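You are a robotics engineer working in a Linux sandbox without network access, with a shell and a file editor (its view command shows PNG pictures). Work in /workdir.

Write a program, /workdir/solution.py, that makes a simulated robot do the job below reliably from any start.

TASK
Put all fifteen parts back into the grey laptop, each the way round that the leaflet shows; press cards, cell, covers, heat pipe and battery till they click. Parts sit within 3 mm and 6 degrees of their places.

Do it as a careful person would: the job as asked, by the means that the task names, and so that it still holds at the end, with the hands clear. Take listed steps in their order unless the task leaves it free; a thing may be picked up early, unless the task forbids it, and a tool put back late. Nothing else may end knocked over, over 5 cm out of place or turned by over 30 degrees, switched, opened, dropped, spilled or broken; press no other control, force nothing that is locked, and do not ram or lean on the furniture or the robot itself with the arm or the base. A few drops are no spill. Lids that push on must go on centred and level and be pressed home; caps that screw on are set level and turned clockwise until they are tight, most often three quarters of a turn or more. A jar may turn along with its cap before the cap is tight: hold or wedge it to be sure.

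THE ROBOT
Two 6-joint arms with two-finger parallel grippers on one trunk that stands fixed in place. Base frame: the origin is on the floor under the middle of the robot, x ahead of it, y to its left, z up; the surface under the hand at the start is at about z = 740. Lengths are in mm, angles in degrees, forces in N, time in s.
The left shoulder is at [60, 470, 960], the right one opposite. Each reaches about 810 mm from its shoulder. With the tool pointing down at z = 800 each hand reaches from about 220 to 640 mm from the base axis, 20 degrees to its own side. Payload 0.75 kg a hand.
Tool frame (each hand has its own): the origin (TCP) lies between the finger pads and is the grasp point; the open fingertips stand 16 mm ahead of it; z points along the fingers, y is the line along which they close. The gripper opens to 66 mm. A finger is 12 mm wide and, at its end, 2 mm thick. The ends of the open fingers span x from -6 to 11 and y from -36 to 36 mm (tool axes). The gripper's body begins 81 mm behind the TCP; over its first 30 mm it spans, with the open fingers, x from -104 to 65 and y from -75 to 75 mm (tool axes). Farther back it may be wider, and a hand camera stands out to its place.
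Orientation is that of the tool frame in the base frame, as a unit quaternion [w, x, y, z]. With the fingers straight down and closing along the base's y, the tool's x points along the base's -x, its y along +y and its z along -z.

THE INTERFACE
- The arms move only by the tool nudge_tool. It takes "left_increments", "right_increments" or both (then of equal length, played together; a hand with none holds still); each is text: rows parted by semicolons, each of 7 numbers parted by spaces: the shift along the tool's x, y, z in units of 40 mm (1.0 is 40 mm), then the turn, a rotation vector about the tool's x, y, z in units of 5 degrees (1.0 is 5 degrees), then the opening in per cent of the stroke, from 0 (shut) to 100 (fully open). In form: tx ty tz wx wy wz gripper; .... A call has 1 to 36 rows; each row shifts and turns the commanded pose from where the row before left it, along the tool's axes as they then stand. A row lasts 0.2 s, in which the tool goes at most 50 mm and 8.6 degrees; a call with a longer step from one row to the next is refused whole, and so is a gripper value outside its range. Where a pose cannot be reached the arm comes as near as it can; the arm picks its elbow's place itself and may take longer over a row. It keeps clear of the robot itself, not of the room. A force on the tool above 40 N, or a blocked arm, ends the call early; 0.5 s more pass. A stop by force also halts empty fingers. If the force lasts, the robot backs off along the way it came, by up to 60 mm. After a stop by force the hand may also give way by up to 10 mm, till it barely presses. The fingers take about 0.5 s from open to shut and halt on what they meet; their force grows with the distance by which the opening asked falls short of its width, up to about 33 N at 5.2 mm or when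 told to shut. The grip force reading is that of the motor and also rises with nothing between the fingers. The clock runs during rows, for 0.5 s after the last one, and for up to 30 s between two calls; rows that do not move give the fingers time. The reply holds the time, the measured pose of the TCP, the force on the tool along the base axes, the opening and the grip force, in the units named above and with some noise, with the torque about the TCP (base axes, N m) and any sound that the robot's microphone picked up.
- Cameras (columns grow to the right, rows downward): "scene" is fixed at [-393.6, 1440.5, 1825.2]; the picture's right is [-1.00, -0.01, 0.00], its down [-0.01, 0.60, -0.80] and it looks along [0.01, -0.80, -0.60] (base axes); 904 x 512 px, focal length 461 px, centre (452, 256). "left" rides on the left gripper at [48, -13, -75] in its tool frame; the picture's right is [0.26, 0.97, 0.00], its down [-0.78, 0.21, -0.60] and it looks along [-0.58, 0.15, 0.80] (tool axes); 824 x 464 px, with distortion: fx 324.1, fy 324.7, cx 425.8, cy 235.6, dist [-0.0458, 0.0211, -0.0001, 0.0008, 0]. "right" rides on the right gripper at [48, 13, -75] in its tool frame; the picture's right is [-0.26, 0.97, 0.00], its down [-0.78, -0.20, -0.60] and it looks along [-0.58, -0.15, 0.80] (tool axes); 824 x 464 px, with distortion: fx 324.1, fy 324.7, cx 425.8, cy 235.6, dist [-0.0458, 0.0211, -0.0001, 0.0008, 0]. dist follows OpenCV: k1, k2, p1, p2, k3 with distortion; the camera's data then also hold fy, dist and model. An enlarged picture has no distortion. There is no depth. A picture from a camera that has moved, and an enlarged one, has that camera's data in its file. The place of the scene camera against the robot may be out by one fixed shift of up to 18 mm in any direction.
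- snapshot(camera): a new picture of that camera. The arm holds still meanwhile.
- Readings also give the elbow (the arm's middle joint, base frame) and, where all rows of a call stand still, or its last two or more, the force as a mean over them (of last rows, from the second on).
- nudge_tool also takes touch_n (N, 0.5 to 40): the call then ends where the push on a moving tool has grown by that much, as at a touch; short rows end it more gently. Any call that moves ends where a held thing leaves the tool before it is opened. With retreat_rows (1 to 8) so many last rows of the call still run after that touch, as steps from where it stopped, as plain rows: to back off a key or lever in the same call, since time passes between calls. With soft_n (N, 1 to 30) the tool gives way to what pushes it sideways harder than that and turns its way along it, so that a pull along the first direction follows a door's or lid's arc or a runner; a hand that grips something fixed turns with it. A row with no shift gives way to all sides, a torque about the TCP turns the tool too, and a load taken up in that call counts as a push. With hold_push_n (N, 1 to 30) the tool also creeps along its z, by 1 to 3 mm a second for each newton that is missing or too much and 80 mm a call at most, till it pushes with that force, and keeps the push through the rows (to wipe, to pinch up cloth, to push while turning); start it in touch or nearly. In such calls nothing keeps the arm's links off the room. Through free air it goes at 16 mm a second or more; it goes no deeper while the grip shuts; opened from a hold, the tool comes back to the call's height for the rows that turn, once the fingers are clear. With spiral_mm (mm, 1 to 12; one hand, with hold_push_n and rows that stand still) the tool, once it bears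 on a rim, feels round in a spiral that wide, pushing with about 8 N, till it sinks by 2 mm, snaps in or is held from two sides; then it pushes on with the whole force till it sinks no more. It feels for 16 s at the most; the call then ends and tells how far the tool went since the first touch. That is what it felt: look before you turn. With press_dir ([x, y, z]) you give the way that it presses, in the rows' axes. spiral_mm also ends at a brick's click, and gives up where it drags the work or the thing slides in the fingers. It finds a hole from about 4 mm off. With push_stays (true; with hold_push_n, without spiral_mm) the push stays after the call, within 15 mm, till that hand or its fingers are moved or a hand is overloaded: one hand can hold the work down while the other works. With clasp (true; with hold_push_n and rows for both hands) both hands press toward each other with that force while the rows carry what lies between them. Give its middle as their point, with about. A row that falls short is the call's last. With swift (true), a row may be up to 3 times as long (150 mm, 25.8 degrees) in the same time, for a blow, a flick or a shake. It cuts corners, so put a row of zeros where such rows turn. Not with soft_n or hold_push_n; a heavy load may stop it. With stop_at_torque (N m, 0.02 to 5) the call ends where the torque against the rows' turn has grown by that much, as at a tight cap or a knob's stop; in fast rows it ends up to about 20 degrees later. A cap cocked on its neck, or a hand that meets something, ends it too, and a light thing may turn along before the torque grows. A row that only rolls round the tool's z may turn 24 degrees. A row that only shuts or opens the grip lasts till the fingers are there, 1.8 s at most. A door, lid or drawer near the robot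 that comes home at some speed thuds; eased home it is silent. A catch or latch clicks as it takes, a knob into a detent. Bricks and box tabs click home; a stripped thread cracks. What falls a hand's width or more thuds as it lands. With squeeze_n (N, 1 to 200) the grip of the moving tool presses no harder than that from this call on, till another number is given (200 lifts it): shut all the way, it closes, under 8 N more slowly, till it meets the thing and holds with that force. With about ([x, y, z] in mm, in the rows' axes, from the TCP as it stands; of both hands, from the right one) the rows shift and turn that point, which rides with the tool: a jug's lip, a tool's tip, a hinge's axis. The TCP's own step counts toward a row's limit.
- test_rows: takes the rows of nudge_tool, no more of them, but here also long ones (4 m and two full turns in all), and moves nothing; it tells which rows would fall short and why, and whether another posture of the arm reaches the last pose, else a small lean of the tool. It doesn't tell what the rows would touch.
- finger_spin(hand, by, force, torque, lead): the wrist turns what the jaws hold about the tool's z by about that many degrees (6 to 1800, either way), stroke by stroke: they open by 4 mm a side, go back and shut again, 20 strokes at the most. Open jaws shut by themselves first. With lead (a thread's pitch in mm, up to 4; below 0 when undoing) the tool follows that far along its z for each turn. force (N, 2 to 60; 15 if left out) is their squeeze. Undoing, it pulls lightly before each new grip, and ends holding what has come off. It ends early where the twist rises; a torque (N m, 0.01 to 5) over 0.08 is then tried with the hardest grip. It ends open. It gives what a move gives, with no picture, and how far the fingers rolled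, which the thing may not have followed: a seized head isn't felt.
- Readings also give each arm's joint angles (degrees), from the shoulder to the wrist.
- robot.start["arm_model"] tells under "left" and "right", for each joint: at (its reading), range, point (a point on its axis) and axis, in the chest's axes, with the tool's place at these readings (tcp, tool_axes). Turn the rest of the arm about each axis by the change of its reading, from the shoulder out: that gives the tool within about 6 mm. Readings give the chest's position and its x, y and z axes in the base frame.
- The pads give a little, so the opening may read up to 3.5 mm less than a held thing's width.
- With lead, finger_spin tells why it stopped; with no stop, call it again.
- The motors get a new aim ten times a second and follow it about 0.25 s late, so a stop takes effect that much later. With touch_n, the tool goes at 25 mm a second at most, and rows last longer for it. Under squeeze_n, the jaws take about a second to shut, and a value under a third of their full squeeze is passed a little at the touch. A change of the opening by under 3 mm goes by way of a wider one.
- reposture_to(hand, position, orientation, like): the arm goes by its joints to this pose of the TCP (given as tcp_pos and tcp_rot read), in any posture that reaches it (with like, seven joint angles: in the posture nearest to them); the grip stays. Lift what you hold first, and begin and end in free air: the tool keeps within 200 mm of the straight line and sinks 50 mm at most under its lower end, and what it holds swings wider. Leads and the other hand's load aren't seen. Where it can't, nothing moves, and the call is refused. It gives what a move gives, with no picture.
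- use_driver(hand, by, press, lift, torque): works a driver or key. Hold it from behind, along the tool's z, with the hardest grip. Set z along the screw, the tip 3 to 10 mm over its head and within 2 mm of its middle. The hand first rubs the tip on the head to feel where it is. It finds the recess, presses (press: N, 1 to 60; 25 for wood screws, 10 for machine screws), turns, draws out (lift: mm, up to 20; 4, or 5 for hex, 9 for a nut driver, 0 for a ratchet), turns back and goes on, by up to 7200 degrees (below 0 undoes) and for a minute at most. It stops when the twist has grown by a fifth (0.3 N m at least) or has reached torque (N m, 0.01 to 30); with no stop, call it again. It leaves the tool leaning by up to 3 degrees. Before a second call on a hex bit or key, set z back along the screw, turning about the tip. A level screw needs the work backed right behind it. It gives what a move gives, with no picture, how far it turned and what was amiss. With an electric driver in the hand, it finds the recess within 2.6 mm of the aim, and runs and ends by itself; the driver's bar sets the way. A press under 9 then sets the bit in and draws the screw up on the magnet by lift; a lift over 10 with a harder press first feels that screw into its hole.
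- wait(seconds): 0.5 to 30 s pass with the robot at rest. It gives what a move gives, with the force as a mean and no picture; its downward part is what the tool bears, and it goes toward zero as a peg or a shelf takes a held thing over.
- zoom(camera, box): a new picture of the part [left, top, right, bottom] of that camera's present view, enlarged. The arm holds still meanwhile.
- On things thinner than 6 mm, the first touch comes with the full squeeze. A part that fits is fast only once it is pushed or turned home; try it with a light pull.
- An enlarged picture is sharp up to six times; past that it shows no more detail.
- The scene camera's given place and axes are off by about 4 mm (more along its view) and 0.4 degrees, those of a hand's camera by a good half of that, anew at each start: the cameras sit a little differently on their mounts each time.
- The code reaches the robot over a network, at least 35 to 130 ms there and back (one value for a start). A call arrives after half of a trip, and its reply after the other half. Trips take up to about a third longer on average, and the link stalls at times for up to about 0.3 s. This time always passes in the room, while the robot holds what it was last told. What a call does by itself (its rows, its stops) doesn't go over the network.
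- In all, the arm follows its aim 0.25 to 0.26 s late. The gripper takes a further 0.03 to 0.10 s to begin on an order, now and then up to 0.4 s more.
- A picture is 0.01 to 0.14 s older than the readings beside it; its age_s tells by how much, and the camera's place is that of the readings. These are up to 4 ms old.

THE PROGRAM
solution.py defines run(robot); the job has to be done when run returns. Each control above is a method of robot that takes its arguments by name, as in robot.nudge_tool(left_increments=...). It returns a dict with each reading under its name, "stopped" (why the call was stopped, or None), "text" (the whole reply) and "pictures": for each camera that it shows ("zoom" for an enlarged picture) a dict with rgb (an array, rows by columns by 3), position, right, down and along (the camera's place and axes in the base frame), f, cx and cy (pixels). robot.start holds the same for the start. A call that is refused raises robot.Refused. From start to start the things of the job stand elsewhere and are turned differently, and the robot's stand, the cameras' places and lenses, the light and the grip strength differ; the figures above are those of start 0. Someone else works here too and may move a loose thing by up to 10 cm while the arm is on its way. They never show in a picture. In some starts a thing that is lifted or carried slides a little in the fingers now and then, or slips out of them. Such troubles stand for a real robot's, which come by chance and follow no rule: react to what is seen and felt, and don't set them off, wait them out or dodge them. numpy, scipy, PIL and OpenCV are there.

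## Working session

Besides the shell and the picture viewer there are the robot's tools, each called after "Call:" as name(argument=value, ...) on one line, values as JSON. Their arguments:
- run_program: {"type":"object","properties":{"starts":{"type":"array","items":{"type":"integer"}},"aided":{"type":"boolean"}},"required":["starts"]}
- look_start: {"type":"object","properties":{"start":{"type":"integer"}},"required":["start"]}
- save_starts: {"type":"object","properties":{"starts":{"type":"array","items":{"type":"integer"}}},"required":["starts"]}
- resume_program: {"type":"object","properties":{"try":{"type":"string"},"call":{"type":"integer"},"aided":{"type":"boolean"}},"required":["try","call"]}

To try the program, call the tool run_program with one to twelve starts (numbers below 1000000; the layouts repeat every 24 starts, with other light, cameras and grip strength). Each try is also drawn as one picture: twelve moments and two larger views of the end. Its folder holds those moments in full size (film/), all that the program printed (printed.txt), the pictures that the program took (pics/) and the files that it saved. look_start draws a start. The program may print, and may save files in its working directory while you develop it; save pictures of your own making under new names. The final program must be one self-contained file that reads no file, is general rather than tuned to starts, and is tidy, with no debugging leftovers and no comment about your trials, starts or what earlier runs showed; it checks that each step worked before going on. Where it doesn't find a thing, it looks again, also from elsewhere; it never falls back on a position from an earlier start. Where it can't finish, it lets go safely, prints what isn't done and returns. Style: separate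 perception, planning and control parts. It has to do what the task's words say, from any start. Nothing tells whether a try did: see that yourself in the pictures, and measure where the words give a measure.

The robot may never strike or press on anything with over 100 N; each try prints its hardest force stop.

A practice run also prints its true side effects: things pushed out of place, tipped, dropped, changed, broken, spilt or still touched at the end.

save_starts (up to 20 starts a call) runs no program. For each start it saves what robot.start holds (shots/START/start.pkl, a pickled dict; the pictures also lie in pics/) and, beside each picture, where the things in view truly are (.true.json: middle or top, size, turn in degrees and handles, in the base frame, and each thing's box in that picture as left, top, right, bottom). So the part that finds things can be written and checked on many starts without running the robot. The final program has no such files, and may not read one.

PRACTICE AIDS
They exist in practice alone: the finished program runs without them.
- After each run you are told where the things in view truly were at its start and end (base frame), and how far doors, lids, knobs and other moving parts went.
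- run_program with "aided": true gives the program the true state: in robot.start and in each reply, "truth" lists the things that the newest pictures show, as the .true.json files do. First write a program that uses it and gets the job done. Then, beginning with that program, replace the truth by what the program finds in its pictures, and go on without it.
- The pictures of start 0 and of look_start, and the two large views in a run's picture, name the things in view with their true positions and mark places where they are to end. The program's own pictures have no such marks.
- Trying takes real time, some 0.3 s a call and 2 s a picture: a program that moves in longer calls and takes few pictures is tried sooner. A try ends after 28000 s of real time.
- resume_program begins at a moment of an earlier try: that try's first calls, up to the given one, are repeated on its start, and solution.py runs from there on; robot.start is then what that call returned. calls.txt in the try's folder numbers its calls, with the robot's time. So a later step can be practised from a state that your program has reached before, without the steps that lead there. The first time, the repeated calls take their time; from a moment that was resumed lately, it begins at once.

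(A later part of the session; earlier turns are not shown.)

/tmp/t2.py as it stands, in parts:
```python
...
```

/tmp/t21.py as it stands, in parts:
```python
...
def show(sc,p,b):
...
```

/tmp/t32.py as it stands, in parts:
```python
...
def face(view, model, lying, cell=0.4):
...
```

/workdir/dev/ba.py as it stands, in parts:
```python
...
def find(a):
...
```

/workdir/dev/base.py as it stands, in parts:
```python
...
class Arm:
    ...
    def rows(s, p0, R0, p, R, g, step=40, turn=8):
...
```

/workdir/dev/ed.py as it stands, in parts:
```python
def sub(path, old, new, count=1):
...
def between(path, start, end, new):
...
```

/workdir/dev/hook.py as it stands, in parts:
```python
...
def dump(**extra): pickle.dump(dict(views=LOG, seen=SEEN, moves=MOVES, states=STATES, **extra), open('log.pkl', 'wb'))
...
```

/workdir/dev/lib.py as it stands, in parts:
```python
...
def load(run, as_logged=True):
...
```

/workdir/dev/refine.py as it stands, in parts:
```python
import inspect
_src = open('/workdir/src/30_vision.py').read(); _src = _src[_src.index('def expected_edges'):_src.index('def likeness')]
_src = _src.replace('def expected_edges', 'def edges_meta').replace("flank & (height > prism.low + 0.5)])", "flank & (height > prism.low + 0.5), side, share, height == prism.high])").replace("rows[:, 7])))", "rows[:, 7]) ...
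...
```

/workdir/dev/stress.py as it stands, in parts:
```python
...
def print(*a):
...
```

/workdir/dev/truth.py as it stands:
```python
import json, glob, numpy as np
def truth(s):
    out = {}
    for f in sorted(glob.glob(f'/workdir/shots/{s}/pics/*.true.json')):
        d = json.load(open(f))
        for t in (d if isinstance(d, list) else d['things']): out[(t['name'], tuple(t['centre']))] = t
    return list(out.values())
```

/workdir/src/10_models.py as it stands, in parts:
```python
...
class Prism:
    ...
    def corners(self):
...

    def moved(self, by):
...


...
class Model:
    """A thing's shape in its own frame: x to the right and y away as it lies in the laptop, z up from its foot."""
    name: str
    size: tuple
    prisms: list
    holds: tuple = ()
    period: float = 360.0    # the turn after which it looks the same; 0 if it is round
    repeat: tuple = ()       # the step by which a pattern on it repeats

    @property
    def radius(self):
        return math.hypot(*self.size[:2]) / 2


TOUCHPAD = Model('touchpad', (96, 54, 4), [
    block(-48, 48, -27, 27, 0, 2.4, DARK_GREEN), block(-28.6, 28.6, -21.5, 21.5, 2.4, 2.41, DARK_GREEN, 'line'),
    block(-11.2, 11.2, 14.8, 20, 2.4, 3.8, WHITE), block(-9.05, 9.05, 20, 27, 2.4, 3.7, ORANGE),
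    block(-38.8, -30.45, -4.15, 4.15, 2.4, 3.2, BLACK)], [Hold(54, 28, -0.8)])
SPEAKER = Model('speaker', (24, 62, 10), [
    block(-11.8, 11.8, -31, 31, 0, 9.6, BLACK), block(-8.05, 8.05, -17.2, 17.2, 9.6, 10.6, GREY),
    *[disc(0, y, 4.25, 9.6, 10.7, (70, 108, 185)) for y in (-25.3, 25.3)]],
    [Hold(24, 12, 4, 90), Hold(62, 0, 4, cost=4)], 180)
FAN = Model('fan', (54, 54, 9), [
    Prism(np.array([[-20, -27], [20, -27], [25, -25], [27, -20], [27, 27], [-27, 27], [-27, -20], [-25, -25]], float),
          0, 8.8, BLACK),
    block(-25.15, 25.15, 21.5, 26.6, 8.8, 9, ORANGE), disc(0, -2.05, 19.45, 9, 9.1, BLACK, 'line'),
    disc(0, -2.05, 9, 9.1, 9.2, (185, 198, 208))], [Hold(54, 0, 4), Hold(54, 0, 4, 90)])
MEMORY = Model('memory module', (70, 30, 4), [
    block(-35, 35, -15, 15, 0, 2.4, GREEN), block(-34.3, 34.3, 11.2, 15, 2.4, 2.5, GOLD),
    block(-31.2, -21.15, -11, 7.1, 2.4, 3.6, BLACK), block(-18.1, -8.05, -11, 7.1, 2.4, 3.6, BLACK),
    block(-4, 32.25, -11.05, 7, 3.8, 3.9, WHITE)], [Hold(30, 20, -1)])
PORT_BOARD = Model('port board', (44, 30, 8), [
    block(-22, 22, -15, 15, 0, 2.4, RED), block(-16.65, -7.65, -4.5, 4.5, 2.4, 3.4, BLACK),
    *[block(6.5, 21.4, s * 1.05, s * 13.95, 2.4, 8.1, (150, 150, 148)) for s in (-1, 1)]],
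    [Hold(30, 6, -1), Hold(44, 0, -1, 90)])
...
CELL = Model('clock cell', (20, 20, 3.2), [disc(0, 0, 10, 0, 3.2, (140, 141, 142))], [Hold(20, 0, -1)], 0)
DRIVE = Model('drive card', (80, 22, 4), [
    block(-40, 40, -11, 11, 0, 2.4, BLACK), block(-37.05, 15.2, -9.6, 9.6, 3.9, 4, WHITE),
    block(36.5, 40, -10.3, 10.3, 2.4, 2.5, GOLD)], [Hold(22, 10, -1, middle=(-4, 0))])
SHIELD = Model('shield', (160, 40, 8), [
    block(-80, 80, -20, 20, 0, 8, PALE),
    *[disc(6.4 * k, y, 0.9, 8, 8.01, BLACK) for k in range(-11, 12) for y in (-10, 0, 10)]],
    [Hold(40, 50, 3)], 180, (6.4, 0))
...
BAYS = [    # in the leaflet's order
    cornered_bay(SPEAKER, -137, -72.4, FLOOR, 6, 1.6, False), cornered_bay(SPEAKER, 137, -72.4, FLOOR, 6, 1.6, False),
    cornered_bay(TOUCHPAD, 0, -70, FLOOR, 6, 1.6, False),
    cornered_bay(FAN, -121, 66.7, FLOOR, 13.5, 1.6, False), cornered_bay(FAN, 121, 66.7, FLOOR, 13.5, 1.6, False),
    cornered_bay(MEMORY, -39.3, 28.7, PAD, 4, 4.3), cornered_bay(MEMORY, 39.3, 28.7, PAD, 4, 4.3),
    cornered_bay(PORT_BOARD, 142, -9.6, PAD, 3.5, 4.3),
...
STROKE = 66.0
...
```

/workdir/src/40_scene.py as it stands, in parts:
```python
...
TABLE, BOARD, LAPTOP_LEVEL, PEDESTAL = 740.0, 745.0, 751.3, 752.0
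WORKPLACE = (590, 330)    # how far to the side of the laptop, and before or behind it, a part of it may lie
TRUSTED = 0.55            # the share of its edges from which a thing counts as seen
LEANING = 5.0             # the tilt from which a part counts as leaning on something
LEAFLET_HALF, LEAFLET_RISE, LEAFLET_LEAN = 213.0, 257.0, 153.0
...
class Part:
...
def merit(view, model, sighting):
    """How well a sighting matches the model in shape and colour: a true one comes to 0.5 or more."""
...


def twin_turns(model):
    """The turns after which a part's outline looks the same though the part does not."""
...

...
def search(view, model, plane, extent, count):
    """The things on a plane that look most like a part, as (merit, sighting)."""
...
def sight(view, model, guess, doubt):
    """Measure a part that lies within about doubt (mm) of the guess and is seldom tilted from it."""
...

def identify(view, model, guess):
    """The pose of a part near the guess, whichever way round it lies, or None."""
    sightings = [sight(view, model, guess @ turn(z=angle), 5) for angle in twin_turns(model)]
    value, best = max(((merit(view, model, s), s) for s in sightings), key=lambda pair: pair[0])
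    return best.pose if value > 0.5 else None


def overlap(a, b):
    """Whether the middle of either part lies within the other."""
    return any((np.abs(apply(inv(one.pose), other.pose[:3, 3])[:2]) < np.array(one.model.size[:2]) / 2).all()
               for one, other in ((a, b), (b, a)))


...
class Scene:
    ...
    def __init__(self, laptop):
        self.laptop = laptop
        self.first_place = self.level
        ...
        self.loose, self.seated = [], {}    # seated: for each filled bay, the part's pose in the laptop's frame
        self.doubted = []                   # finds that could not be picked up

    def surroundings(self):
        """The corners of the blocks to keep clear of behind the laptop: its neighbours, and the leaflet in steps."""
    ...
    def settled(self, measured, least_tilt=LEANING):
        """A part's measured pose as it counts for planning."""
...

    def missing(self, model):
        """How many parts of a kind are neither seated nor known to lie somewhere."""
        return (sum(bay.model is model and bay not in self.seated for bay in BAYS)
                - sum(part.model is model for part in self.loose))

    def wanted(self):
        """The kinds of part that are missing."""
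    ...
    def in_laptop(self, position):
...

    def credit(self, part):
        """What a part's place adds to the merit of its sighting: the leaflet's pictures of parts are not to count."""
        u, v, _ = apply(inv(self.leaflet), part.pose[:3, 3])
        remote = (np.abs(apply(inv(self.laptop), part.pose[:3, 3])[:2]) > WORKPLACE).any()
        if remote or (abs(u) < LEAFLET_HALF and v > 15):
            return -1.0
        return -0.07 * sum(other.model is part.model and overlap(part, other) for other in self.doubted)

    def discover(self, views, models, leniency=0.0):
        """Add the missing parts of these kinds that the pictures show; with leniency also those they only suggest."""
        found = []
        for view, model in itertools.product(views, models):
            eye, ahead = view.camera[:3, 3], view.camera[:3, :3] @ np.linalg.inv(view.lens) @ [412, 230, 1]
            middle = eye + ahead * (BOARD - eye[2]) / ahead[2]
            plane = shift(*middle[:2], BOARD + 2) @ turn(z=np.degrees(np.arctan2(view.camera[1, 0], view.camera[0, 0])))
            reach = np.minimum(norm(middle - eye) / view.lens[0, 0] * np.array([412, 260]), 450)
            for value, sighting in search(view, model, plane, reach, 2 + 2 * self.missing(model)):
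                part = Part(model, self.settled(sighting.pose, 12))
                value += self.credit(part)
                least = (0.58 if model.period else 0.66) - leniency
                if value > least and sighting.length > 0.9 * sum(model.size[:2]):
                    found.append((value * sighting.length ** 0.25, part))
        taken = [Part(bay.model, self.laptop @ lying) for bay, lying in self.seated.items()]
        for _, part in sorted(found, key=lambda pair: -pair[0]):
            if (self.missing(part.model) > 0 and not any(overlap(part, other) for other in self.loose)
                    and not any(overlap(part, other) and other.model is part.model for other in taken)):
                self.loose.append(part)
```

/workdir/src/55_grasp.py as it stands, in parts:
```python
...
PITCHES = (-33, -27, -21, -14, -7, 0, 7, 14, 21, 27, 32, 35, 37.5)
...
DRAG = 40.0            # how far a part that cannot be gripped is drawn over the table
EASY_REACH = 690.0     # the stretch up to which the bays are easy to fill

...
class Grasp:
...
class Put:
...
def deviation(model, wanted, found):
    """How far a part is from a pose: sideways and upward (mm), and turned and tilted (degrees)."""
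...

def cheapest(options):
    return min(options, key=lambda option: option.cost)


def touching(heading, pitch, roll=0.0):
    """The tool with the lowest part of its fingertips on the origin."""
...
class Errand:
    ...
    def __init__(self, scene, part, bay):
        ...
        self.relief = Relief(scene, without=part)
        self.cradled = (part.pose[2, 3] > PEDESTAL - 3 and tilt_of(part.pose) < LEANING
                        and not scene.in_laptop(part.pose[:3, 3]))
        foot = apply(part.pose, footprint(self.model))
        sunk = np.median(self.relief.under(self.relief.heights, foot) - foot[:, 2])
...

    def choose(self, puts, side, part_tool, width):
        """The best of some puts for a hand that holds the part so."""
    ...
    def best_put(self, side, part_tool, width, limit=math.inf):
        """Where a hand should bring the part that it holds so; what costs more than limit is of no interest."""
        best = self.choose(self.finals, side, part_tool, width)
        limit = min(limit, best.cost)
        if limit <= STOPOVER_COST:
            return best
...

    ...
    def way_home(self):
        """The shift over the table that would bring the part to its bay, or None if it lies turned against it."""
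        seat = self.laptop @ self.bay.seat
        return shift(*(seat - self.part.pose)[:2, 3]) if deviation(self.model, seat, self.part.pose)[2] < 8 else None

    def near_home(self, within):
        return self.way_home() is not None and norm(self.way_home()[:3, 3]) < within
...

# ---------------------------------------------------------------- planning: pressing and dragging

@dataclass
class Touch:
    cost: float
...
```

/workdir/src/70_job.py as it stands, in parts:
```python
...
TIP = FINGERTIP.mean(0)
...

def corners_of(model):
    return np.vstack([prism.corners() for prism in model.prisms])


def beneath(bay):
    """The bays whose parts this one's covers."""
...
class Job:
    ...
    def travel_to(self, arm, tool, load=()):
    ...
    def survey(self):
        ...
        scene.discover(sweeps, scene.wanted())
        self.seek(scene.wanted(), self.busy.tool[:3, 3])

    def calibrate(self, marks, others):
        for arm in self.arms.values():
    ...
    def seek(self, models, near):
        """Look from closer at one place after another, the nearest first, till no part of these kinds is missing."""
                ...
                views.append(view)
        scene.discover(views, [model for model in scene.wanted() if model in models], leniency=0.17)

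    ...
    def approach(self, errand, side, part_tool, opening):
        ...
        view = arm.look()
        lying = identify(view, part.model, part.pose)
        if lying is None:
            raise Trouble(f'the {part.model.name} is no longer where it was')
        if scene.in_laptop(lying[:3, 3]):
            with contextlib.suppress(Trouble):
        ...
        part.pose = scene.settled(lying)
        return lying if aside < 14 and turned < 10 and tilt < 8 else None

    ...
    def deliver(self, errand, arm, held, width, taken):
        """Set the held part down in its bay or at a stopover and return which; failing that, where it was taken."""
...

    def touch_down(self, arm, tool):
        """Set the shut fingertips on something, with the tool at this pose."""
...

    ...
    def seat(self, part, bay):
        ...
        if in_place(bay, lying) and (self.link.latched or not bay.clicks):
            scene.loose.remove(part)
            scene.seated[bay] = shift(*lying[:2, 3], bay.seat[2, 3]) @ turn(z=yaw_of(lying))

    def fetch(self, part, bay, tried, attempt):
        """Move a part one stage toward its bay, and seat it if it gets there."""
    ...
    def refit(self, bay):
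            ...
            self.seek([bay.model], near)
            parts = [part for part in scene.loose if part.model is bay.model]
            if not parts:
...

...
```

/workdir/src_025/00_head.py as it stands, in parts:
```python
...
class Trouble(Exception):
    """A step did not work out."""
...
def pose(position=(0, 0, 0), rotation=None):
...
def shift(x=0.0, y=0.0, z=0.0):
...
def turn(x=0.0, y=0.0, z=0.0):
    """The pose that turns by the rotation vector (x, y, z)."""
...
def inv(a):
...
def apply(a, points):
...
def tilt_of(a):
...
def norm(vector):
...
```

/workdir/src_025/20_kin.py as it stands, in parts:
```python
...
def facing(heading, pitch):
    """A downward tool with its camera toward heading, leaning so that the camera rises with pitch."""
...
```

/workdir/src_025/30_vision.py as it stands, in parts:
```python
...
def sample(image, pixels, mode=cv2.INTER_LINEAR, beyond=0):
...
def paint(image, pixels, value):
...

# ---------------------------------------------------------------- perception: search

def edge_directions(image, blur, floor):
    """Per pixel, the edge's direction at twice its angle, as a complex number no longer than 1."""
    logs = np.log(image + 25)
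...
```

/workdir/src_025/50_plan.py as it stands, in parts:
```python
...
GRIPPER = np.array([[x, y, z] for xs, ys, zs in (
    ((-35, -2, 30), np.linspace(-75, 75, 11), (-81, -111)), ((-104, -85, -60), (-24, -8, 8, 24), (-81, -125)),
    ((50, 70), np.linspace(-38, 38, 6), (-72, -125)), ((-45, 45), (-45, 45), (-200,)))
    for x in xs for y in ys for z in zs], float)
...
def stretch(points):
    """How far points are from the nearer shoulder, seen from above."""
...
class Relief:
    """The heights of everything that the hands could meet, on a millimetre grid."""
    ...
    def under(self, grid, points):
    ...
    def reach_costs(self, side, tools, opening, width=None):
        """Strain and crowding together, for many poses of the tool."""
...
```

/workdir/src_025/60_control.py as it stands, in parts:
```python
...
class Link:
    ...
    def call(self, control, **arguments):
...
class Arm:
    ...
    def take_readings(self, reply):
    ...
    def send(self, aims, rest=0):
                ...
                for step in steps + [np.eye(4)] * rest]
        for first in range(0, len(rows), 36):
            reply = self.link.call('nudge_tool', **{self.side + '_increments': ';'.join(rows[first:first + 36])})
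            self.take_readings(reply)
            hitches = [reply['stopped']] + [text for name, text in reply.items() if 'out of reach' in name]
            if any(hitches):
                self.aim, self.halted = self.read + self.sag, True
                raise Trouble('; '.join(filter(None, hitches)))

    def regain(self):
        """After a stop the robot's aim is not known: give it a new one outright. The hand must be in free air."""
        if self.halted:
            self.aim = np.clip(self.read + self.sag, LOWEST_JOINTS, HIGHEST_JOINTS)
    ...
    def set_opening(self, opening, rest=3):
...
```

View /tmp/a.png

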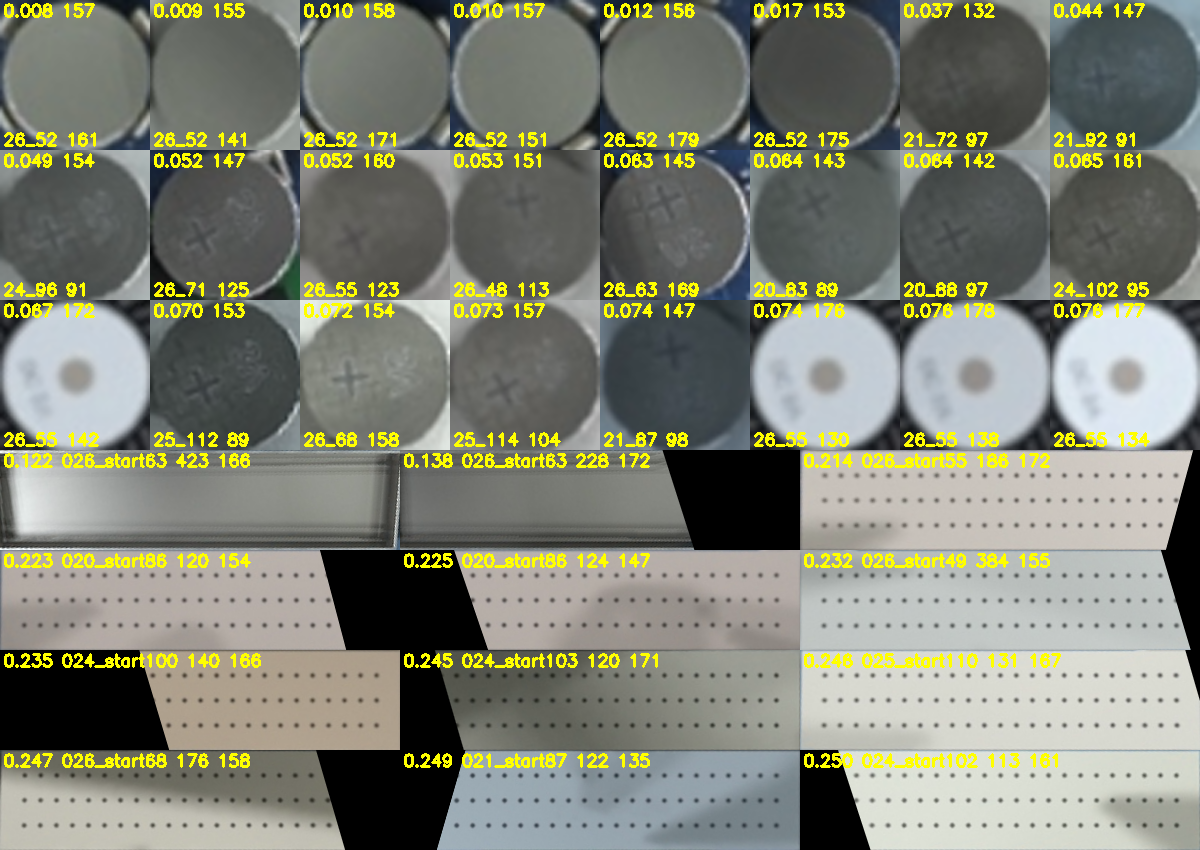

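```bash
cd /workdir && export OMP_NUM_THREADS=1 && cat > /tmp/t34.py <<'E'
exec(open('/workdir/dev/lib.py').read())
M={b.model.name:b.model for b in BAYS}
def marking(view, model, lying):
    top = model.prisms[0]
    xs, ys = (np.arange(-size / 2, size / 2, 0.4) for size in model.size[:2])
    pixels = view.pixels(lying, np.dstack([*np.meshgrid(xs, ys), np.full((len(ys), len(xs)), top.high)]))
    shades = cv2.GaussianBlur(np.log(sample(view.image, pixels).mean(2) + 25), (0, 0), 0.8)
    middle = np.zeros(shades.shape, np.uint8)
    paint(middle, (0.7 * top.outline - [xs[0], ys[0]]) / 0.4, 1)
    middle &= cv2.erode(sample(1 - view.hidden, pixels, cv2.INTER_NEAREST), np.ones((9, 9)))
    depths = cv2.morphologyEx(shades, cv2.MORPH_BLACKHAT, np.ones((7, 7)))[middle > 0]
    return np.percentile(depths, 97) if len(depths) > 300 else np.nan
if __name__=='__main__':
  out=[]
  runs=sorted(glob.glob('/workdir/runs/02[0-6]_*/log.pkl'))
  for f in runs[int(sys.argv[1])::2]:
    run=f.split('/')[-2]; views,_,L=load(run)
    best={}
    for n,name,T,g,s in L['seen']:
        if name in M and s>0.55 and L['views'][n]['by'].startswith('approach'):
            if s>best.get((n,name),(0,))[0]: best[n,name]=(s,T)
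    for (n,name),(s,T) in best.items():
        out.append((name,round(float(marking(views[n],M[name],T)),3),run[1:3]+'_'+run[9:],n,round(s,2)))
  pickle.dump(out,open(f'/tmp/faces{sys.argv[1]}.pkl','wb'))
E
(python /tmp/t34.py 0 & python /tmp/t34.py 1; wait); python - <<'E'
import pickle,numpy as np
F=pickle.load(open('/tmp/faces0.pkl','rb'))+pickle.load(open('/tmp/faces1.pkl','rb'))
for name in sorted({f[0] for f in F}):
    R=sorted([f[1:4] for f in F if f[0]==name and f[1]==f[1]]); print(name,len(R),sum(f[0]==name and f[1]!=f[1] for f in F),R[:8 if 'cell' in name else 4], np.median([r[0] for r in R]))
E
```

```text
battery 96 0 [(0.238, '24_103', 148), (0.245, '20_73', 147), (0.265, '26_53', 223), (0.268, '21_87', 158)] 0.3755
clock cell 86 0 [(0.008, '26_52', 161), (0.009, '26_52', 141), (0.01, '26_52', 151), (0.01, '26_52', 171), (0.012, '26_52', 179), (0.016, '26_52', 175), (0.037, '21_72', 97), (0.044, '21_92', 91)] 0.1135
drive card 75 0 [(0.007, '26_61', 412), (0.015, '26_50', 236), (0.03, '26_61', 236), (0.055, '26_50', 262)] 0.536
fan 159 0 [(0.519, '20_82', 48), (0.692, '24_103', 44), (0.708, '21_87', 40), (0.716, '24_142', 64)] 0.906
heat pipe 105 0 [(0.03, '25_110', 158), (0.078, '25_110', 190), (0.081, '25_110', 179), (0.081, '25_110', 188)] 0.165
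heat spreader 69 0 [(0.176, '26_55', 193), (0.181, '20_79', 119), (0.187, '26_52', 242), (0.233, '26_52', 247)] 0.323
memory module 183 0 [(0.244, '26_49', 324), (0.245, '24_100', 60), (0.25, '26_49', 315), (0.252, '20_86', 68)] 0.484
port board 73 0 [(0.12, '24_100', 104), (0.126, '21_80', 84), (0.128, '26_62', 102), (0.135, '20_76', 229)] 0.233
shield 84 0 [(0.233, '26_55', 186), (0.249, '20_86', 120), (0.252, '20_86', 124), (0.252, '26_49', 384)] 0.3545
speaker 142 0 [(0.023, '20_75', 15), (0.023, '21_92', 23), (0.023, '24_118', 36), (0.023, '26_53', 32)] 0.031
touchpad 69 0 [(0.139, '26_55', 51), (0.159, '26_55', 49), (0.18, '26_48', 37), (0.184, '24_98', 34)] 0.206
wireless card 85 0 [(0.248, '24_103', 95), (0.262, '20_86', 94), (0.266, '26_55', 116), (0.285, '20_73', 86)] 0.436
```

```bash
cd /workdir && export OMP_NUM_THREADS=1 && cp -r src src_026 && cat > /tmp/e1.py <<'E'
exec(open('/workdir/dev/ed.py').read())
M='/workdir/src/10_models.py'; V='/workdir/src/30_vision.py'; S='/workdir/src/40_scene.py'; G='/workdir/src/55_grasp.py'; C='/workdir/src/60_control.py'; J='/workdir/src/70_job.py'
sub(M,'''    repeat: tuple = ()       # the step by which a pattern on it repeats

    @property
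    def radius(self):
        return math.hypot(*self.size[:2]) / 2
''','''    repeat: tuple = ()       # the step by which a pattern on it repeats
    upright: 'Model' = None  # if this is a part that lies face down, the same part face up

    @property
    def radius(self):
        return math.hypot(*self.size[:2]) / 2

    @property
    def kind(self):
        return self.upright or self

    @functools.cached_property
    def faces(self):
        """The models of this part face up and, if it is a flat one with a blank back, face down."""
        if self.upright or any(hold.rolls for hold in self.holds):
            return self.upright.faces if self.upright else [self]
        base, period = self.prisms[0], self.period and (90 if self.size[0] == self.size[1] else 180)
        back = base.moved(shift(z=self.size[2] - base.high))
        return [self, Model(f'upturned {self.name}', self.size, [back], self.holds, period, upright=self)]
''')
sub(V,'''

# ---------------------------------------------------------------- perception: search
''','''

def markings(view, face, world_thing):
    """How strongly print, holes and chips stand out in the middle of a prism's top; nan if it is hardly in view."""
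    corner, cell, patch = face.outline.min(0), 0.4, np.ones((7, 7))
    xs, ys = (np.arange(low, high, cell) for low, high in zip(corner, face.outline.max(0)))
    pixels = view.pixels(world_thing, np.dstack([*np.meshgrid(xs, ys), np.full((len(ys), len(xs)), face.high)]))
    shades = cv2.GaussianBlur(np.log(sample(view.image, pixels).mean(2) + 25), (0, 0), 0.8)
    marks = np.maximum(cv2.morphologyEx(shades, cv2.MORPH_BLACKHAT, patch),
                       cv2.morphologyEx(shades, cv2.MORPH_GRADIENT, patch) / 5)
    middle = np.zeros(shades.shape, np.uint8)
    paint(middle, (0.7 * face.outline - corner) / cell, 1)
    middle &= cv2.erode(sample(1 - view.hidden, pixels, cv2.INTER_NEAREST), np.ones((9, 9)))
    return np.percentile(marks[middle > 0], 97) if middle.sum() > 300 else math.nan


# ---------------------------------------------------------------- perception: search
''')
E
python /tmp/e1.py && sed -i 's/marking(views\[n\],M\[name\],T)/markings(views[n],M[name].prisms[0],T)/' /tmp/t34.py && (python /tmp/t34.py 0 & python /tmp/t34.py 1; wait); cat > /tmp/t35.py <<'E'
import pickle,numpy as np
F=pickle.load(open('/tmp/faces0.pkl','rb'))+pickle.load(open('/tmp/faces1.pkl','rb'))
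for name in sorted({f[0] for f in F}):
    R=sorted([f[1:4] for f in F if f[0]==name and f[1]==f[1]]); print(name,len(R),sum(f[0]==name and f[1]!=f[1] for f in F),R[:9 if 'cell' in name else 5 if 'drive' in name else 3], np.median([r[0] for r in R]))
E
python /tmp/t35.py
```

```text
battery 96 0 [(0.238, '24_103', 148), (0.245, '20_73', 147), (0.265, '26_53', 223)] 0.3755
clock cell 86 0 [(0.008, '26_52', 161), (0.009, '26_52', 141), (0.01, '26_52', 151), (0.01, '26_52', 171), (0.012, '26_52', 179), (0.016, '26_52', 175), (0.037, '21_72', 97), (0.044, '21_92', 91), (0.047, '24_96', 91)] 0.1135
drive card 75 0 [(0.007, '26_61', 412), (0.015, '26_50', 236), (0.03, '26_61', 236), (0.055, '26_50', 262), (0.184, '26_61', 386)] 0.536
fan 159 0 [(0.519, '20_82', 48), (0.692, '24_103', 44), (0.708, '21_87', 40)] 0.906
heat pipe 105 0 [(0.03, '25_110', 158), (0.078, '25_110', 190), (0.081, '25_110', 179)] 0.165
heat spreader 69 0 [(0.176, '26_55', 193), (0.181, '20_79', 119), (0.187, '26_52', 242)] 0.323
memory module 183 0 [(0.244, '26_49', 324), (0.245, '24_100', 60), (0.25, '26_49', 315)] 0.484
port board 73 0 [(0.12, '24_100', 104), (0.126, '21_80', 84), (0.128, '26_62', 102)] 0.233
shield 84 0 [(0.233, '26_55', 186), (0.249, '20_86', 120), (0.252, '20_86', 124)] 0.3545
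speaker 142 0 [(0.023, '20_75', 15), (0.023, '21_92', 23), (0.023, '24_118', 36)] 0.031
touchpad 69 0 [(0.139, '26_55', 51), (0.159, '26_55', 49), (0.18, '26_48', 37)] 0.206
wireless card 85 0 [(0.248, '24_103', 95), (0.262, '20_86', 94), (0.266, '26_55', 116)] 0.436Traceback (most recent call last):
  File "/tmp/e1.py", line 3, in <module>
    sub(M,'''    repeat: tuple = ()       # the step by which a pattern on it repeats
    ~~~^^^^^^^^^^^^^^^^^^^^^^^^^^^^^^^^^^^^^^^^^^^^^^^^^^^^^^^^^^^^^^^^^^^^^^^^^^^^^^
    
    
    ...<21 lines>...
            return [self, Model(f'upturned {self.name}', self.size, [back], self.holds, period, upright=self)]
            ^^^^^^^^^^^^^^^^^^^^^^^^^^^^^^^^^^^^^^^^^^^^^^^^^^^^^^^^^^^^^^^^^^^^^^^^^^^^^^^^^^^^^^^^^^^^^^^^^^
    ''')
    ^^^^
  File "<string>", line 3, in sub
FileNotFoundError: [Errno 2] No such file or directory: '/workdir//workdir/src/10_models.py'
```

```bash
cd /workdir && export OMP_NUM_THREADS=1 && sed -i "s#'/workdir/src/#'src/#g" /tmp/e1.py && python /tmp/e1.py && sed -i 's/marking(views\[n\],M\[name\],T)/markings(views[n],M[name].prisms[0],T)/' /tmp/t34.py && (python /tmp/t34.py 0 & python /tmp/t34.py 1; wait) && python /tmp/t35.py
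```

```text
battery 96 0 [(0.238, '24_103', 148), (0.249, '20_73', 147), (0.265, '26_53', 223)] 0.3755
clock cell 86 0 [(0.011, '26_52', 151), (0.012, '26_52', 171), (0.013, '26_52', 141), (0.015, '26_52', 161), (0.016, '26_52', 179), (0.018, '26_52', 175), (0.037, '21_72', 97), (0.044, '21_92', 91), (0.047, '24_96', 91)] 0.1135
drive card 75 0 [(0.035, '26_61', 412), (0.039, '26_50', 236), (0.165, '26_61', 236), (0.18, '26_50', 262), (0.189, '26_61', 386)] 0.536
fan 159 0 [(0.519, '20_82', 48), (0.692, '24_103', 44), (0.708, '21_87', 40)] 0.906
heat pipe 105 0 [(0.088, '26_55', 202), (0.091, '26_52', 258), (0.111, '25_110', 158)] 0.172
heat spreader 69 0 [(0.176, '26_55', 193), (0.181, '20_79', 119), (0.187, '26_52', 242)] 0.323
memory module 183 0 [(0.244, '26_49', 324), (0.245, '24_100', 60), (0.25, '26_49', 315)] 0.484
port board 73 0 [(0.171, '24_103', 86), (0.181, '25_111', 178), (0.187, '26_62', 97)] 0.279
shield 84 0 [(0.233, '26_55', 186), (0.249, '20_86', 120), (0.252, '20_86', 124)] 0.3545
speaker 142 0 [(0.15, '24_103', 28), (0.152, '25_142', 48), (0.154, '20_88', 30)] 0.163
touchpad 69 0 [(0.175, '26_55', 51), (0.19, '26_55', 49), (0.202, '20_82', 32)] 0.214
wireless card 85 0 [(0.248, '24_103', 95), (0.262, '20_86', 94), (0.266, '26_55', 116)] 0.436
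```

```bash
cd /workdir && export OMP_NUM_THREADS=1 && cat > /tmp/t36.py <<'E'
__name__='x'; exec(open('/tmp/t2.py').read())
CASES=[('026_start49',267,FAN,(655,166)),('026_start50',599,PORT_BOARD,(575,-270)),('026_start50',971,DRIVE,(576,248)),('026_start61',805,DRIVE,(560,462)),('026_start63',1036,SHIELD,(605,-123)),('025_start111',389,MEMORY,(495,-124))]
for run,t,model,p in CASES[int(sys.argv[1])::2]:
    views,_,L=load(run); ks=[k for k,l in enumerate(L['views']) if l['t']>=t and l['by'].startswith('overlook')][:14]
    m=model.faces[1]; out=[]
    for k in ks:
        view=views[k]
        eye, ahead = view.camera[:3, 3], view.camera[:3, :3] @ np.linalg.inv(view.lens) @ [412, 230, 1]
        middle = eye + ahead * (BOARD - eye[2]) / ahead[2]
        plane = shift(*middle[:2], BOARD + 2) @ turn(z=np.degrees(np.arctan2(view.camera[1, 0], view.camera[0, 0])))
        reach = np.minimum(norm(middle - eye) / view.lens[0, 0] * np.array([412, 260]), 450)
        for value,s in search(view,m,plane,reach,4):
            if value>0.45 and s.length>0.9*sum(m.size[:2]): out.append((norm(s.pose[:2,3]-p)<20,round(value,2),round(float(markings(view,m.prisms[0],s.pose)),3),k,*s.pose[:3,3].round().astype(int).tolist(),round(tilt_of(s.pose))))
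    print(run,m.name,'\n true',sorted([tuple(map(float,o[1:3]))+o[3:] for o in out if o[0]],reverse=True)[:5],'\n false',sorted([tuple(map(float,o[1:3]))+o[3:] for o in out if not o[0]],reverse=True)[:5])
E
(python /tmp/t36.py 0 > /tmp/o0 & python /tmp/t36.py 1 > /tmp/o1; wait); cat /tmp/o0 /tmp/o1
```

```text
Traceback (most recent call last):
  File "/tmp/t36.py", line 1, in <module>
    __name__='x'; exec(open('/tmp/t2.py').read())
                  ~~~~^^^^^^^^^^^^^^^^^^^^^^^^^^^
  File "<string>", line 1, in <module>
  File "<string>", line 3, in <module>
  File "/workdir/src/10_models.py", line 59, in <module>
    @dataclass(eq=False)
     ~~~~~~~~~^^^^^^^^^^
AttributeError: 'NoneType' object has no attribute '__dict__'. Did you mean: '__dir__'?
Traceback (most recent call last):
  File "/tmp/t36.py", line 1, in <module>
    __name__='x'; exec(open('/tmp/t2.py').read())
                  ~~~~^^^^^^^^^^^^^^^^^^^^^^^^^^^
  File "<string>", line 1, in <module>
  File "<string>", line 3, in <module>
  File "/workdir/src/10_models.py", line 59, in <module>
    @dataclass(eq=False)
     ~~~~~~~~~^^^^^^^^^^
AttributeError: 'NoneType' object has no attribute '__dict__'. Did you mean: '__dir__'?
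```

```bash
cd /workdir && export OMP_NUM_THREADS=1 && sed -i "s/    upright: 'Model' = None  # if this/    upright: object = None   # if this/" src/10_models.py && (python /tmp/t36.py 0 > /tmp/o0 & python /tmp/t36.py 1 > /tmp/o1; wait); cat /tmp/o0 /tmp/o1
```

```text
026_start49 upturned fan 
 true [(0.88, 0.018, 57, 657, 170, 740, 1), (0.86, 0.019, 53, 659, 168, 743, 1), (0.81, 0.018, 55, 659, 167, 740, 8)] 
 false [(0.76, 0.169, 58, 324, -70, 742, 9), (0.75, 0.392, 55, 416, 204, 760, 17), (0.72, 0.409, 61, 410, 205, 738, 8), (0.72, 0.403, 61, 410, 205, 738, 8), (0.72, 0.309, 65, 273, 222, 741, 5)]
026_start50 upturned drive card 
 true [(0.89, 0.014, 174, 581, 243, 748, 2), (0.87, 0.014, 175, 580, 244, 745, 1), (0.87, 0.014, 173, 580, 244, 747, 3), (0.83, 0.014, 178, 579, 244, 745, 2), (0.52, 0.144, 178, 579, 233, 747, 8)] 
 false [(0.77, 0.18, 181, 378, 351, 738, 17), (0.77, 0.153, 176, 786, 99, 752, 6), (0.76, 0.334, 176, 837, 106, 759, 13), (0.75, 0.15, 176, 785, 117, 759, 13), (0.75, 0.131, 182, 783, -93, 749, 4)]
026_start63 upturned shield 
 true [(0.98, 0.069, 206, 610, -118, 746, 9), (0.9, 0.044, 204, 611, -119, 743, 15), (0.9, 0.035, 203, 612, -120, 735, 12), (0.78, 0.041, 204, 621, -115, 732, 7)] 
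 false [(0.81, 0.205, 214, 840, 123, 748, 4), (0.74, 0.374, 207, 895, 70, 752, 11), (0.69, 0.135, 204, 647, -109, 744, 5), (0.65, 0.031, 211, 526, 273, 739, 15), (0.64, 0.209, 208, 472, -61, 748, 1)]
026_start50 upturned port board 
 true [(0.95, 0.01, 109, 576, -276, 740, 4), (0.95, 0.009, 108, 576, -275, 741, 2), (0.94, 0.009, 110, 576, -276, 741, 3), (0.94, 0.008, 114, 575, -276, 741, 1)] 
 false []
026_start61 upturned drive card 
 true [(0.96, 0.017, 160, 562, 465, 745, 0), (0.96, 0.016, 161, 562, 464, 745, 1), (0.96, 0.016, 159, 563, 465, 745, 1), (0.88, 0.013, 165, 562, 464, 746, 1), (0.68, 0.017, 161, 563, 473, 745, 1)] 
 false [(0.81, 0.156, 161, 388, 383, 745, 2), (0.8, 0.16, 167, 784, 206, 762, 16), (0.77, 0.208, 167, 786, 231, 763, 15), (0.72, 0.129, 168, 616, 807, 739, 18), (0.71, 0.101, 172, 396, 71, 744, 16)]
025_start111 upturned memory module 
 true [] 
 false [(0.95, 0.013, 84, 503, -98, 738, 3), (0.92, 0.012, 80, 505, -104, 740, 14), (0.89, 0.013, 78, 507, -100, 748, 17), (0.86, 0.013, 79, 507, -102, 749, 16), (0.86, 0.011, 77, 507, -101, 749, 9)]
```

```bash
cd /workdir && export OMP_NUM_THREADS=1 && cat > /tmp/e2.py <<'E'
exec(open('/workdir/dev/ed.py').read())
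M='src/10_models.py'; V='src/30_vision.py'; S='src/40_scene.py'; G='src/55_grasp.py'; C='src/60_control.py'; J='src/70_job.py'
sub(S,'''LEANING = 5.0 ''','''UNMISTAKABLE = 0.72       # the merit from which a part is believed to lie face down or on another
LEANING = 5.0 ''')
between(S,'def identify(view, model, guess):','def overlap(a, b):','''def right_face(view, model, lying):
    """Whether a picture allows that a part lies with this face up: its front is marked and its back is blank."""
    excess = markings(view, model.prisms[0], lying) - (0.09 if model.period else 0.027)
    return len(model.faces) == 1 or not (excess > 0 if model.upright else excess < 0)


def identify(view, model, guess):
    """The model and pose of a part near the guess, whichever way round and up it lies."""
    for face in model.faces:
        sightings = [sight(view, face, guess @ turn(z=angle), 5) for angle in twin_turns(face)]
        value, best = max(((merit(view, face, s), s) for s in sightings), key=lambda pair: pair[0])
        if value > (0.6 if face.upright else 0.5) and right_face(view, face, best.pose):
            return face, best.pose
    raise Trouble(f'the {model.name} is no longer where it was')


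''')
sub(S,'''        self.doubted = []                   # finds that could not be picked up
''','''        self.doubted = []                   # finds that could not be picked up
        self.stands = []                    # the parts that lay on little stands at first, as they lay then
''')
sub(S,'''    def missing(self, model):
        """How many parts of a kind are neither seated nor known to lie somewhere."""
        return (sum(bay.model is model and bay not in self.seated for bay in BAYS)
                - sum(part.model is model for part in self.loose))
''','''    def parts(self, kind):
        """The parts of a kind whose places are known, seated or loose."""
        seated = [Part(bay.model, self.laptop @ lying) for bay, lying in self.seated.items()]
        return [part for part in seated + self.loose if part.model.kind is kind]

    def missing(self, kind):
        return sum(bay.model is kind for bay in BAYS) - len(self.parts(kind))
''')
between(S,'    def credit(self, part):','@@END@@','''    def credit(self, part):
        """What a part's place adds to the merit of its sighting: the leaflet's pictures and the fans' hubs mislead."""
        u, v, _ = apply(inv(self.leaflet), part.pose[:3, 3])
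        remote = (np.abs(apply(inv(self.laptop), part.pose[:3, 3])[:2]) > WORKPLACE).any()
        hub = part.model.kind is CELL and any(norm((fan.pose - part.pose)[:2, 3]) < 13 for fan in self.parts(FAN))
        if remote or hub or (abs(u) < LEAFLET_HALF and v > 15):
            return -1.0
        return -0.07 * sum(other.model is part.model and overlap(part, other) for other in self.doubted)

    def finds(self, view, model):
        """What may be a part in a wide picture, as (merit, length of its edges, part)."""
        eye, ahead = view.camera[:3, 3], view.camera[:3, :3] @ np.linalg.inv(view.lens) @ [412, 230, 1]
        middle = eye + ahead * (BOARD - eye[2]) / ahead[2]
        plane = shift(*middle[:2], BOARD + 2) @ turn(z=np.degrees(np.arctan2(view.camera[1, 0], view.camera[0, 0])))
        reach = np.minimum(norm(middle - eye) / view.lens[0, 0] * np.array([412, 260]), 450)
        for value, seen in search(view, model, plane, reach, 2 + 2 * self.missing(model.kind)):
            if seen.length > 0.9 * sum(model.size[:2]) and (not model.upright or right_face(view, model, seen.pose)):
                part = Part(model, self.settled(seen.pose, 12))
                yield value + self.credit(part), seen.length, part

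    def discover(self, views, kinds, last_resort=False):
        """Add the missing parts of these kinds that the pictures show.

        As a last resort also those that the pictures only suggest, and those that lie face down or on another part.
        """
        models = [face for kind in kinds for face in kind.faces] if last_resort else kinds
        finds = [find for view, model in itertools.product(views, models) for find in self.finds(view, model)]
        for value, _, part in sorted(finds, key=lambda find: -find[0] * find[1] ** 0.25):
            model = part.model
            least = UNMISTAKABLE if model.upright else (0.58 if model.period else 0.66) - 0.17 * last_resort
            rivals = self.parts(model.kind) + ([] if last_resort and value > UNMISTAKABLE else self.loose)
            if value > least and self.missing(model.kind) > 0 and not any(overlap(part, other) for other in rivals):
                self.loose.append(part)
''') if False else None
s=open('/workdir/'+S).read(); k=s.index('    def credit(self, part):')
src=open('/tmp/e2.py').read(); a=src.index("'@@END@@','''")+len("'@@END@@','''"); b=src.index("''') if False else None")
open('/workdir/'+S,'w').write(s[:k]+src[a:b])

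sub(G,'''@functools.cache
def grasps_of(model):
    """The ways to hold a part; a thick one can also be held near its top."""
    return [Grasp(hold, shift(*hold.middle, hold.height + higher) @ turn(z=hold.heading) @ shift(x=offset),
                  touching(flip, pitch),
                  hold.cost + ((pitch - 16) / 22) ** 2 + 3 * abs(offset) / model.radius + 2 * higher)
            for hold in model.holds for flip in (0, 180) for pitch in PITCHES
''','''@functools.cache
def grasps_of(model):
    """The ways to hold a part; a thick one can also be held near its top, and one to be turned over is held aslant."""
    best_pitch, latitude = (37, 8) if model.upright else (16, 22)
    return [Grasp(hold, shift(*hold.middle, hold.height + higher) @ turn(z=hold.heading) @ shift(x=offset),
                  touching(flip, pitch),
                  hold.cost + ((pitch - best_pitch) / latitude) ** 2 + 3 * abs(offset) / model.radius + 2 * higher)
            for hold in model.holds for flip in (0, 180) for pitch in PITCHES if pitch > best_pitch - 3 * latitude
''')
sub(G,'''        self.cradled = (part.pose[2, 3] > PEDESTAL - 3 and tilt_of(part.pose) < LEANING
                        and not scene.in_laptop(part.pose[:3, 3]))
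''','''        self.cradled = tilt_of(part.pose) < LEANING and any(
            first.model is part.model and norm((first.pose - part.pose)[:2, 3]) < 15 for first in scene.stands)
''')
sub(G,'''        best = self.choose(self.finals, side, part_tool, width)
        limit = min(limit, best.cost)
''','''        best = Put(0) if self.model.upright else self.choose(self.finals, side, part_tool, width)
        limit = min(limit, best.cost)
''')
sub(G,'''        seat = self.laptop @ self.bay.seat
        return shift(*(seat - self.part.pose)[:2, 3]) if deviation(self.model, seat, self.part.pose)[2] < 8 else None
''','''        seat = self.laptop @ self.bay.seat
        turned = self.model.upright or deviation(self.model, seat, self.part.pose)[2] >= 8
        return None if turned else shift(*(seat - self.part.pose)[:2, 3])
''')
sub(G,'''

# ---------------------------------------------------------------- planning: pressing and dragging
''','''

def best_spill(scene, side, model, held):
    """The pose of the tool in which a part that it took face down is tipped so far that it will topple face up."""
    relief, pitch = Relief(scene), max(math.degrees(math.asin(held[0, 2])) - OVERTURN, -92)
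    bare = (relief.heights < TABLE).astype(np.uint8)
    for part in scene.stands:
        paint(bare, apply(part.pose, corners_of(part.model))[:, :2] - relief.CORNER, 0)
    spots = apply(scene.level, [(u, v, 0) for u in range(-500, 501, 20) for v in range(-100, 261, 20)])
    room = relief.under(cv2.distanceTransform(bare, cv2.DIST_L2, 5), spots)
    spot_costs = (model.radius + 60 - room).clip(0) / 5 + np.abs(stretch(spots) - 480) / 100
    lean = facing(0, pitch) @ shift(*-held[:3, 3])
    lowest = apply(lean, np.vstack([GRIPPER, apply(held, corners_of(model))]))[:, 2].min()
    tools = np.array([shift(x, y, PEDESTAL + 9 - lowest) for x, y, _ in spots])[:, None] @ np.array(
        [turn(z=heading) @ lean for heading in range(0, 360, 20)])
    costs = spot_costs[:, None] + sum(relief.reach_costs(side, poses.reshape(-1, 4, 4), STROKE).reshape(len(spots), -1)
                                      for poses in (tools, tools @ shift(z=-model.radius)))
    if costs.min() == math.inf:
        raise Trouble(f'there is no room to turn the {model.kind.name} over')
    return tools.reshape(-1, 4, 4)[costs.argmin()]


# ---------------------------------------------------------------- planning: pressing and dragging
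''')
sub(G,'''EASY_REACH = 690.0 ''','''OVERTURN = 113.0       # how far a part that lies face down is tipped before it is let go
EASY_REACH = 690.0 ''')
sub(J,'''def corners_of(model):
    return np.vstack([prism.corners() for prism in model.prisms])


''','')
sub(G,'''def cheapest(options):''','''def corners_of(model):
    return np.vstack([prism.corners() for prism in model.prisms])


def cheapest(options):''')
sub(C,'''        for first in range(0, len(rows), 36):
            reply = self.link.call('nudge_tool', **{self.side + '_increments': ';'.join(rows[first:first + 36])})
            self.take_readings(reply)
            hitches = [reply['stopped']] + [text for name, text in reply.items() if 'out of reach' in name]
            if any(hitches):
                self.aim, self.halted = self.read + self.sag, True
                raise Trouble('; '.join(filter(None, hitches)))
''','''        try:
            for first in range(0, len(rows), 36):
                reply = self.link.call('nudge_tool', **{self.side + '_increments': ';'.join(rows[first:first + 36])})
                self.take_readings(reply)
                hitches = [reply['stopped']] + [text for name, text in reply.items() if 'out of reach' in name]
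                if any(hitches):
                    raise Trouble('; '.join(filter(None, hitches)))
        except Trouble:
            self.aim, self.halted = self.read + self.sag, True
            raise
''')
sub(J,'''        self.seek(scene.wanted(), self.busy.tool[:3, 3])
''','''        self.seek(scene.wanted(), self.busy.tool[:3, 3])
        scene.stands = [replace(part) for part in scene.loose if part.pose[2, 3] > PEDESTAL - 3]
''')
sub(J,'leniency=0.17','last_resort=True')
sub(J,'''        lying = identify(view, part.model, part.pose)
        if lying is None:
            raise Trouble(f'the {part.model.name} is no longer where it was')
''','''        part.model, lying = identify(view, part.model, errand.start)
''')
sub(J,'''        return lying if aside < 14 and turned < 10 and tilt < 8 else None''','''        return lying if part.model is errand.model and aside < 14 and turned < 10 and tilt < 8 else None''')
sub(J,'''    def touch_down(self, arm, tool):''','''    def turn_over(self, arm, model, held):
        """Let a part that was taken face down topple face up on a bare spot, and find it again."""
        tool = best_spill(self.scene, arm.side, model, held)
        self.travel_to(arm, shift(z=20) @ tool, [apply(held, corners_of(model))])
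        arm.reach(tool, TIP, 8)
        arm.set_opening(STROKE)
        arm.reach(shift(z=10) @ tool @ shift(z=-model.radius), TIP)
        self.seek([model.kind], apply(tool, TIP))

    def touch_down(self, arm, tool):''')
sub(J,'''        scene.loose.remove(part)
        put = self.deliver(''','''        scene.loose.remove(part)
        if part.model.upright:
            return self.turn_over(self.busy, part.model, held)
        put = self.deliver(''')
sub(J,'''if part.model is bay.model]''','''if part.model.kind is bay.model]''')
E
python /tmp/e2.py && dev/mk.sh && python dev/lint.py; grep -n "cradled" src/*.py; cat dev/n.sh; grep -n "== bay 6" -A0 runs/026_start50/notes.txt
```

```text
2040 solution.py
unused local low strip
unused local high strip
unused local colour strip
unused local out strip
unused local x corner_guides
unused local y corner_guides
unused local half_x corner_guides
unused local half_y corner_guides
unused local length corner_guides
unused local top corner_guides
unused local gap finger_pieces
unused local offsets misses
unused local laptop misses
unused local guess identify
unused local self surroundings
unused local kind parts
unused local self wanted
unused local point jacobian
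unused local tool jacobian
unused local points stretch
unused local side spaced
unused local without __init__
unused local best_pitch grasps_of
unused local latitude grasps_of
unused local seats __init__
unused local spins stopovers
unused local half_turn stopovers
unused local lyings stopovers
unused local lowest best_spill
unused local others best_haul
unused local clear best_haul
unused local back best_haul
unused local percent send
unused local force stroke
unused local lead stroke
unused local upper beneath
unused local self back_off
unused local self measure
unused local self let_go
unused {'run', 'BLUE'}
unknown attrs set()
long lines []
src/55_grasp.py:118:        self.cradled = tilt_of(part.pose) < LEANING and any(
src/55_grasp.py:214:        return (pick.cost > bearable and not self.cradled and bool(self.finishes)
#!/bin/bash
# n.sh RUN T0 T1: the notes between two times, without the small steps
awk -v a=$2 -v b=$3 '$1>=a && $1<=b' /workdir/runs/$1/notes.txt | grep -v "creep\|  laptop \|discover .*\[\] missing\|heard None" | sed 's/  */ /g; s/; the commanded pose.*//' | cut -c1-${4:-150}
207: 432.8 #257 == bay 6 memory module state 7
--
707:1980.8 #978 == bay 6 memory module state 14
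```

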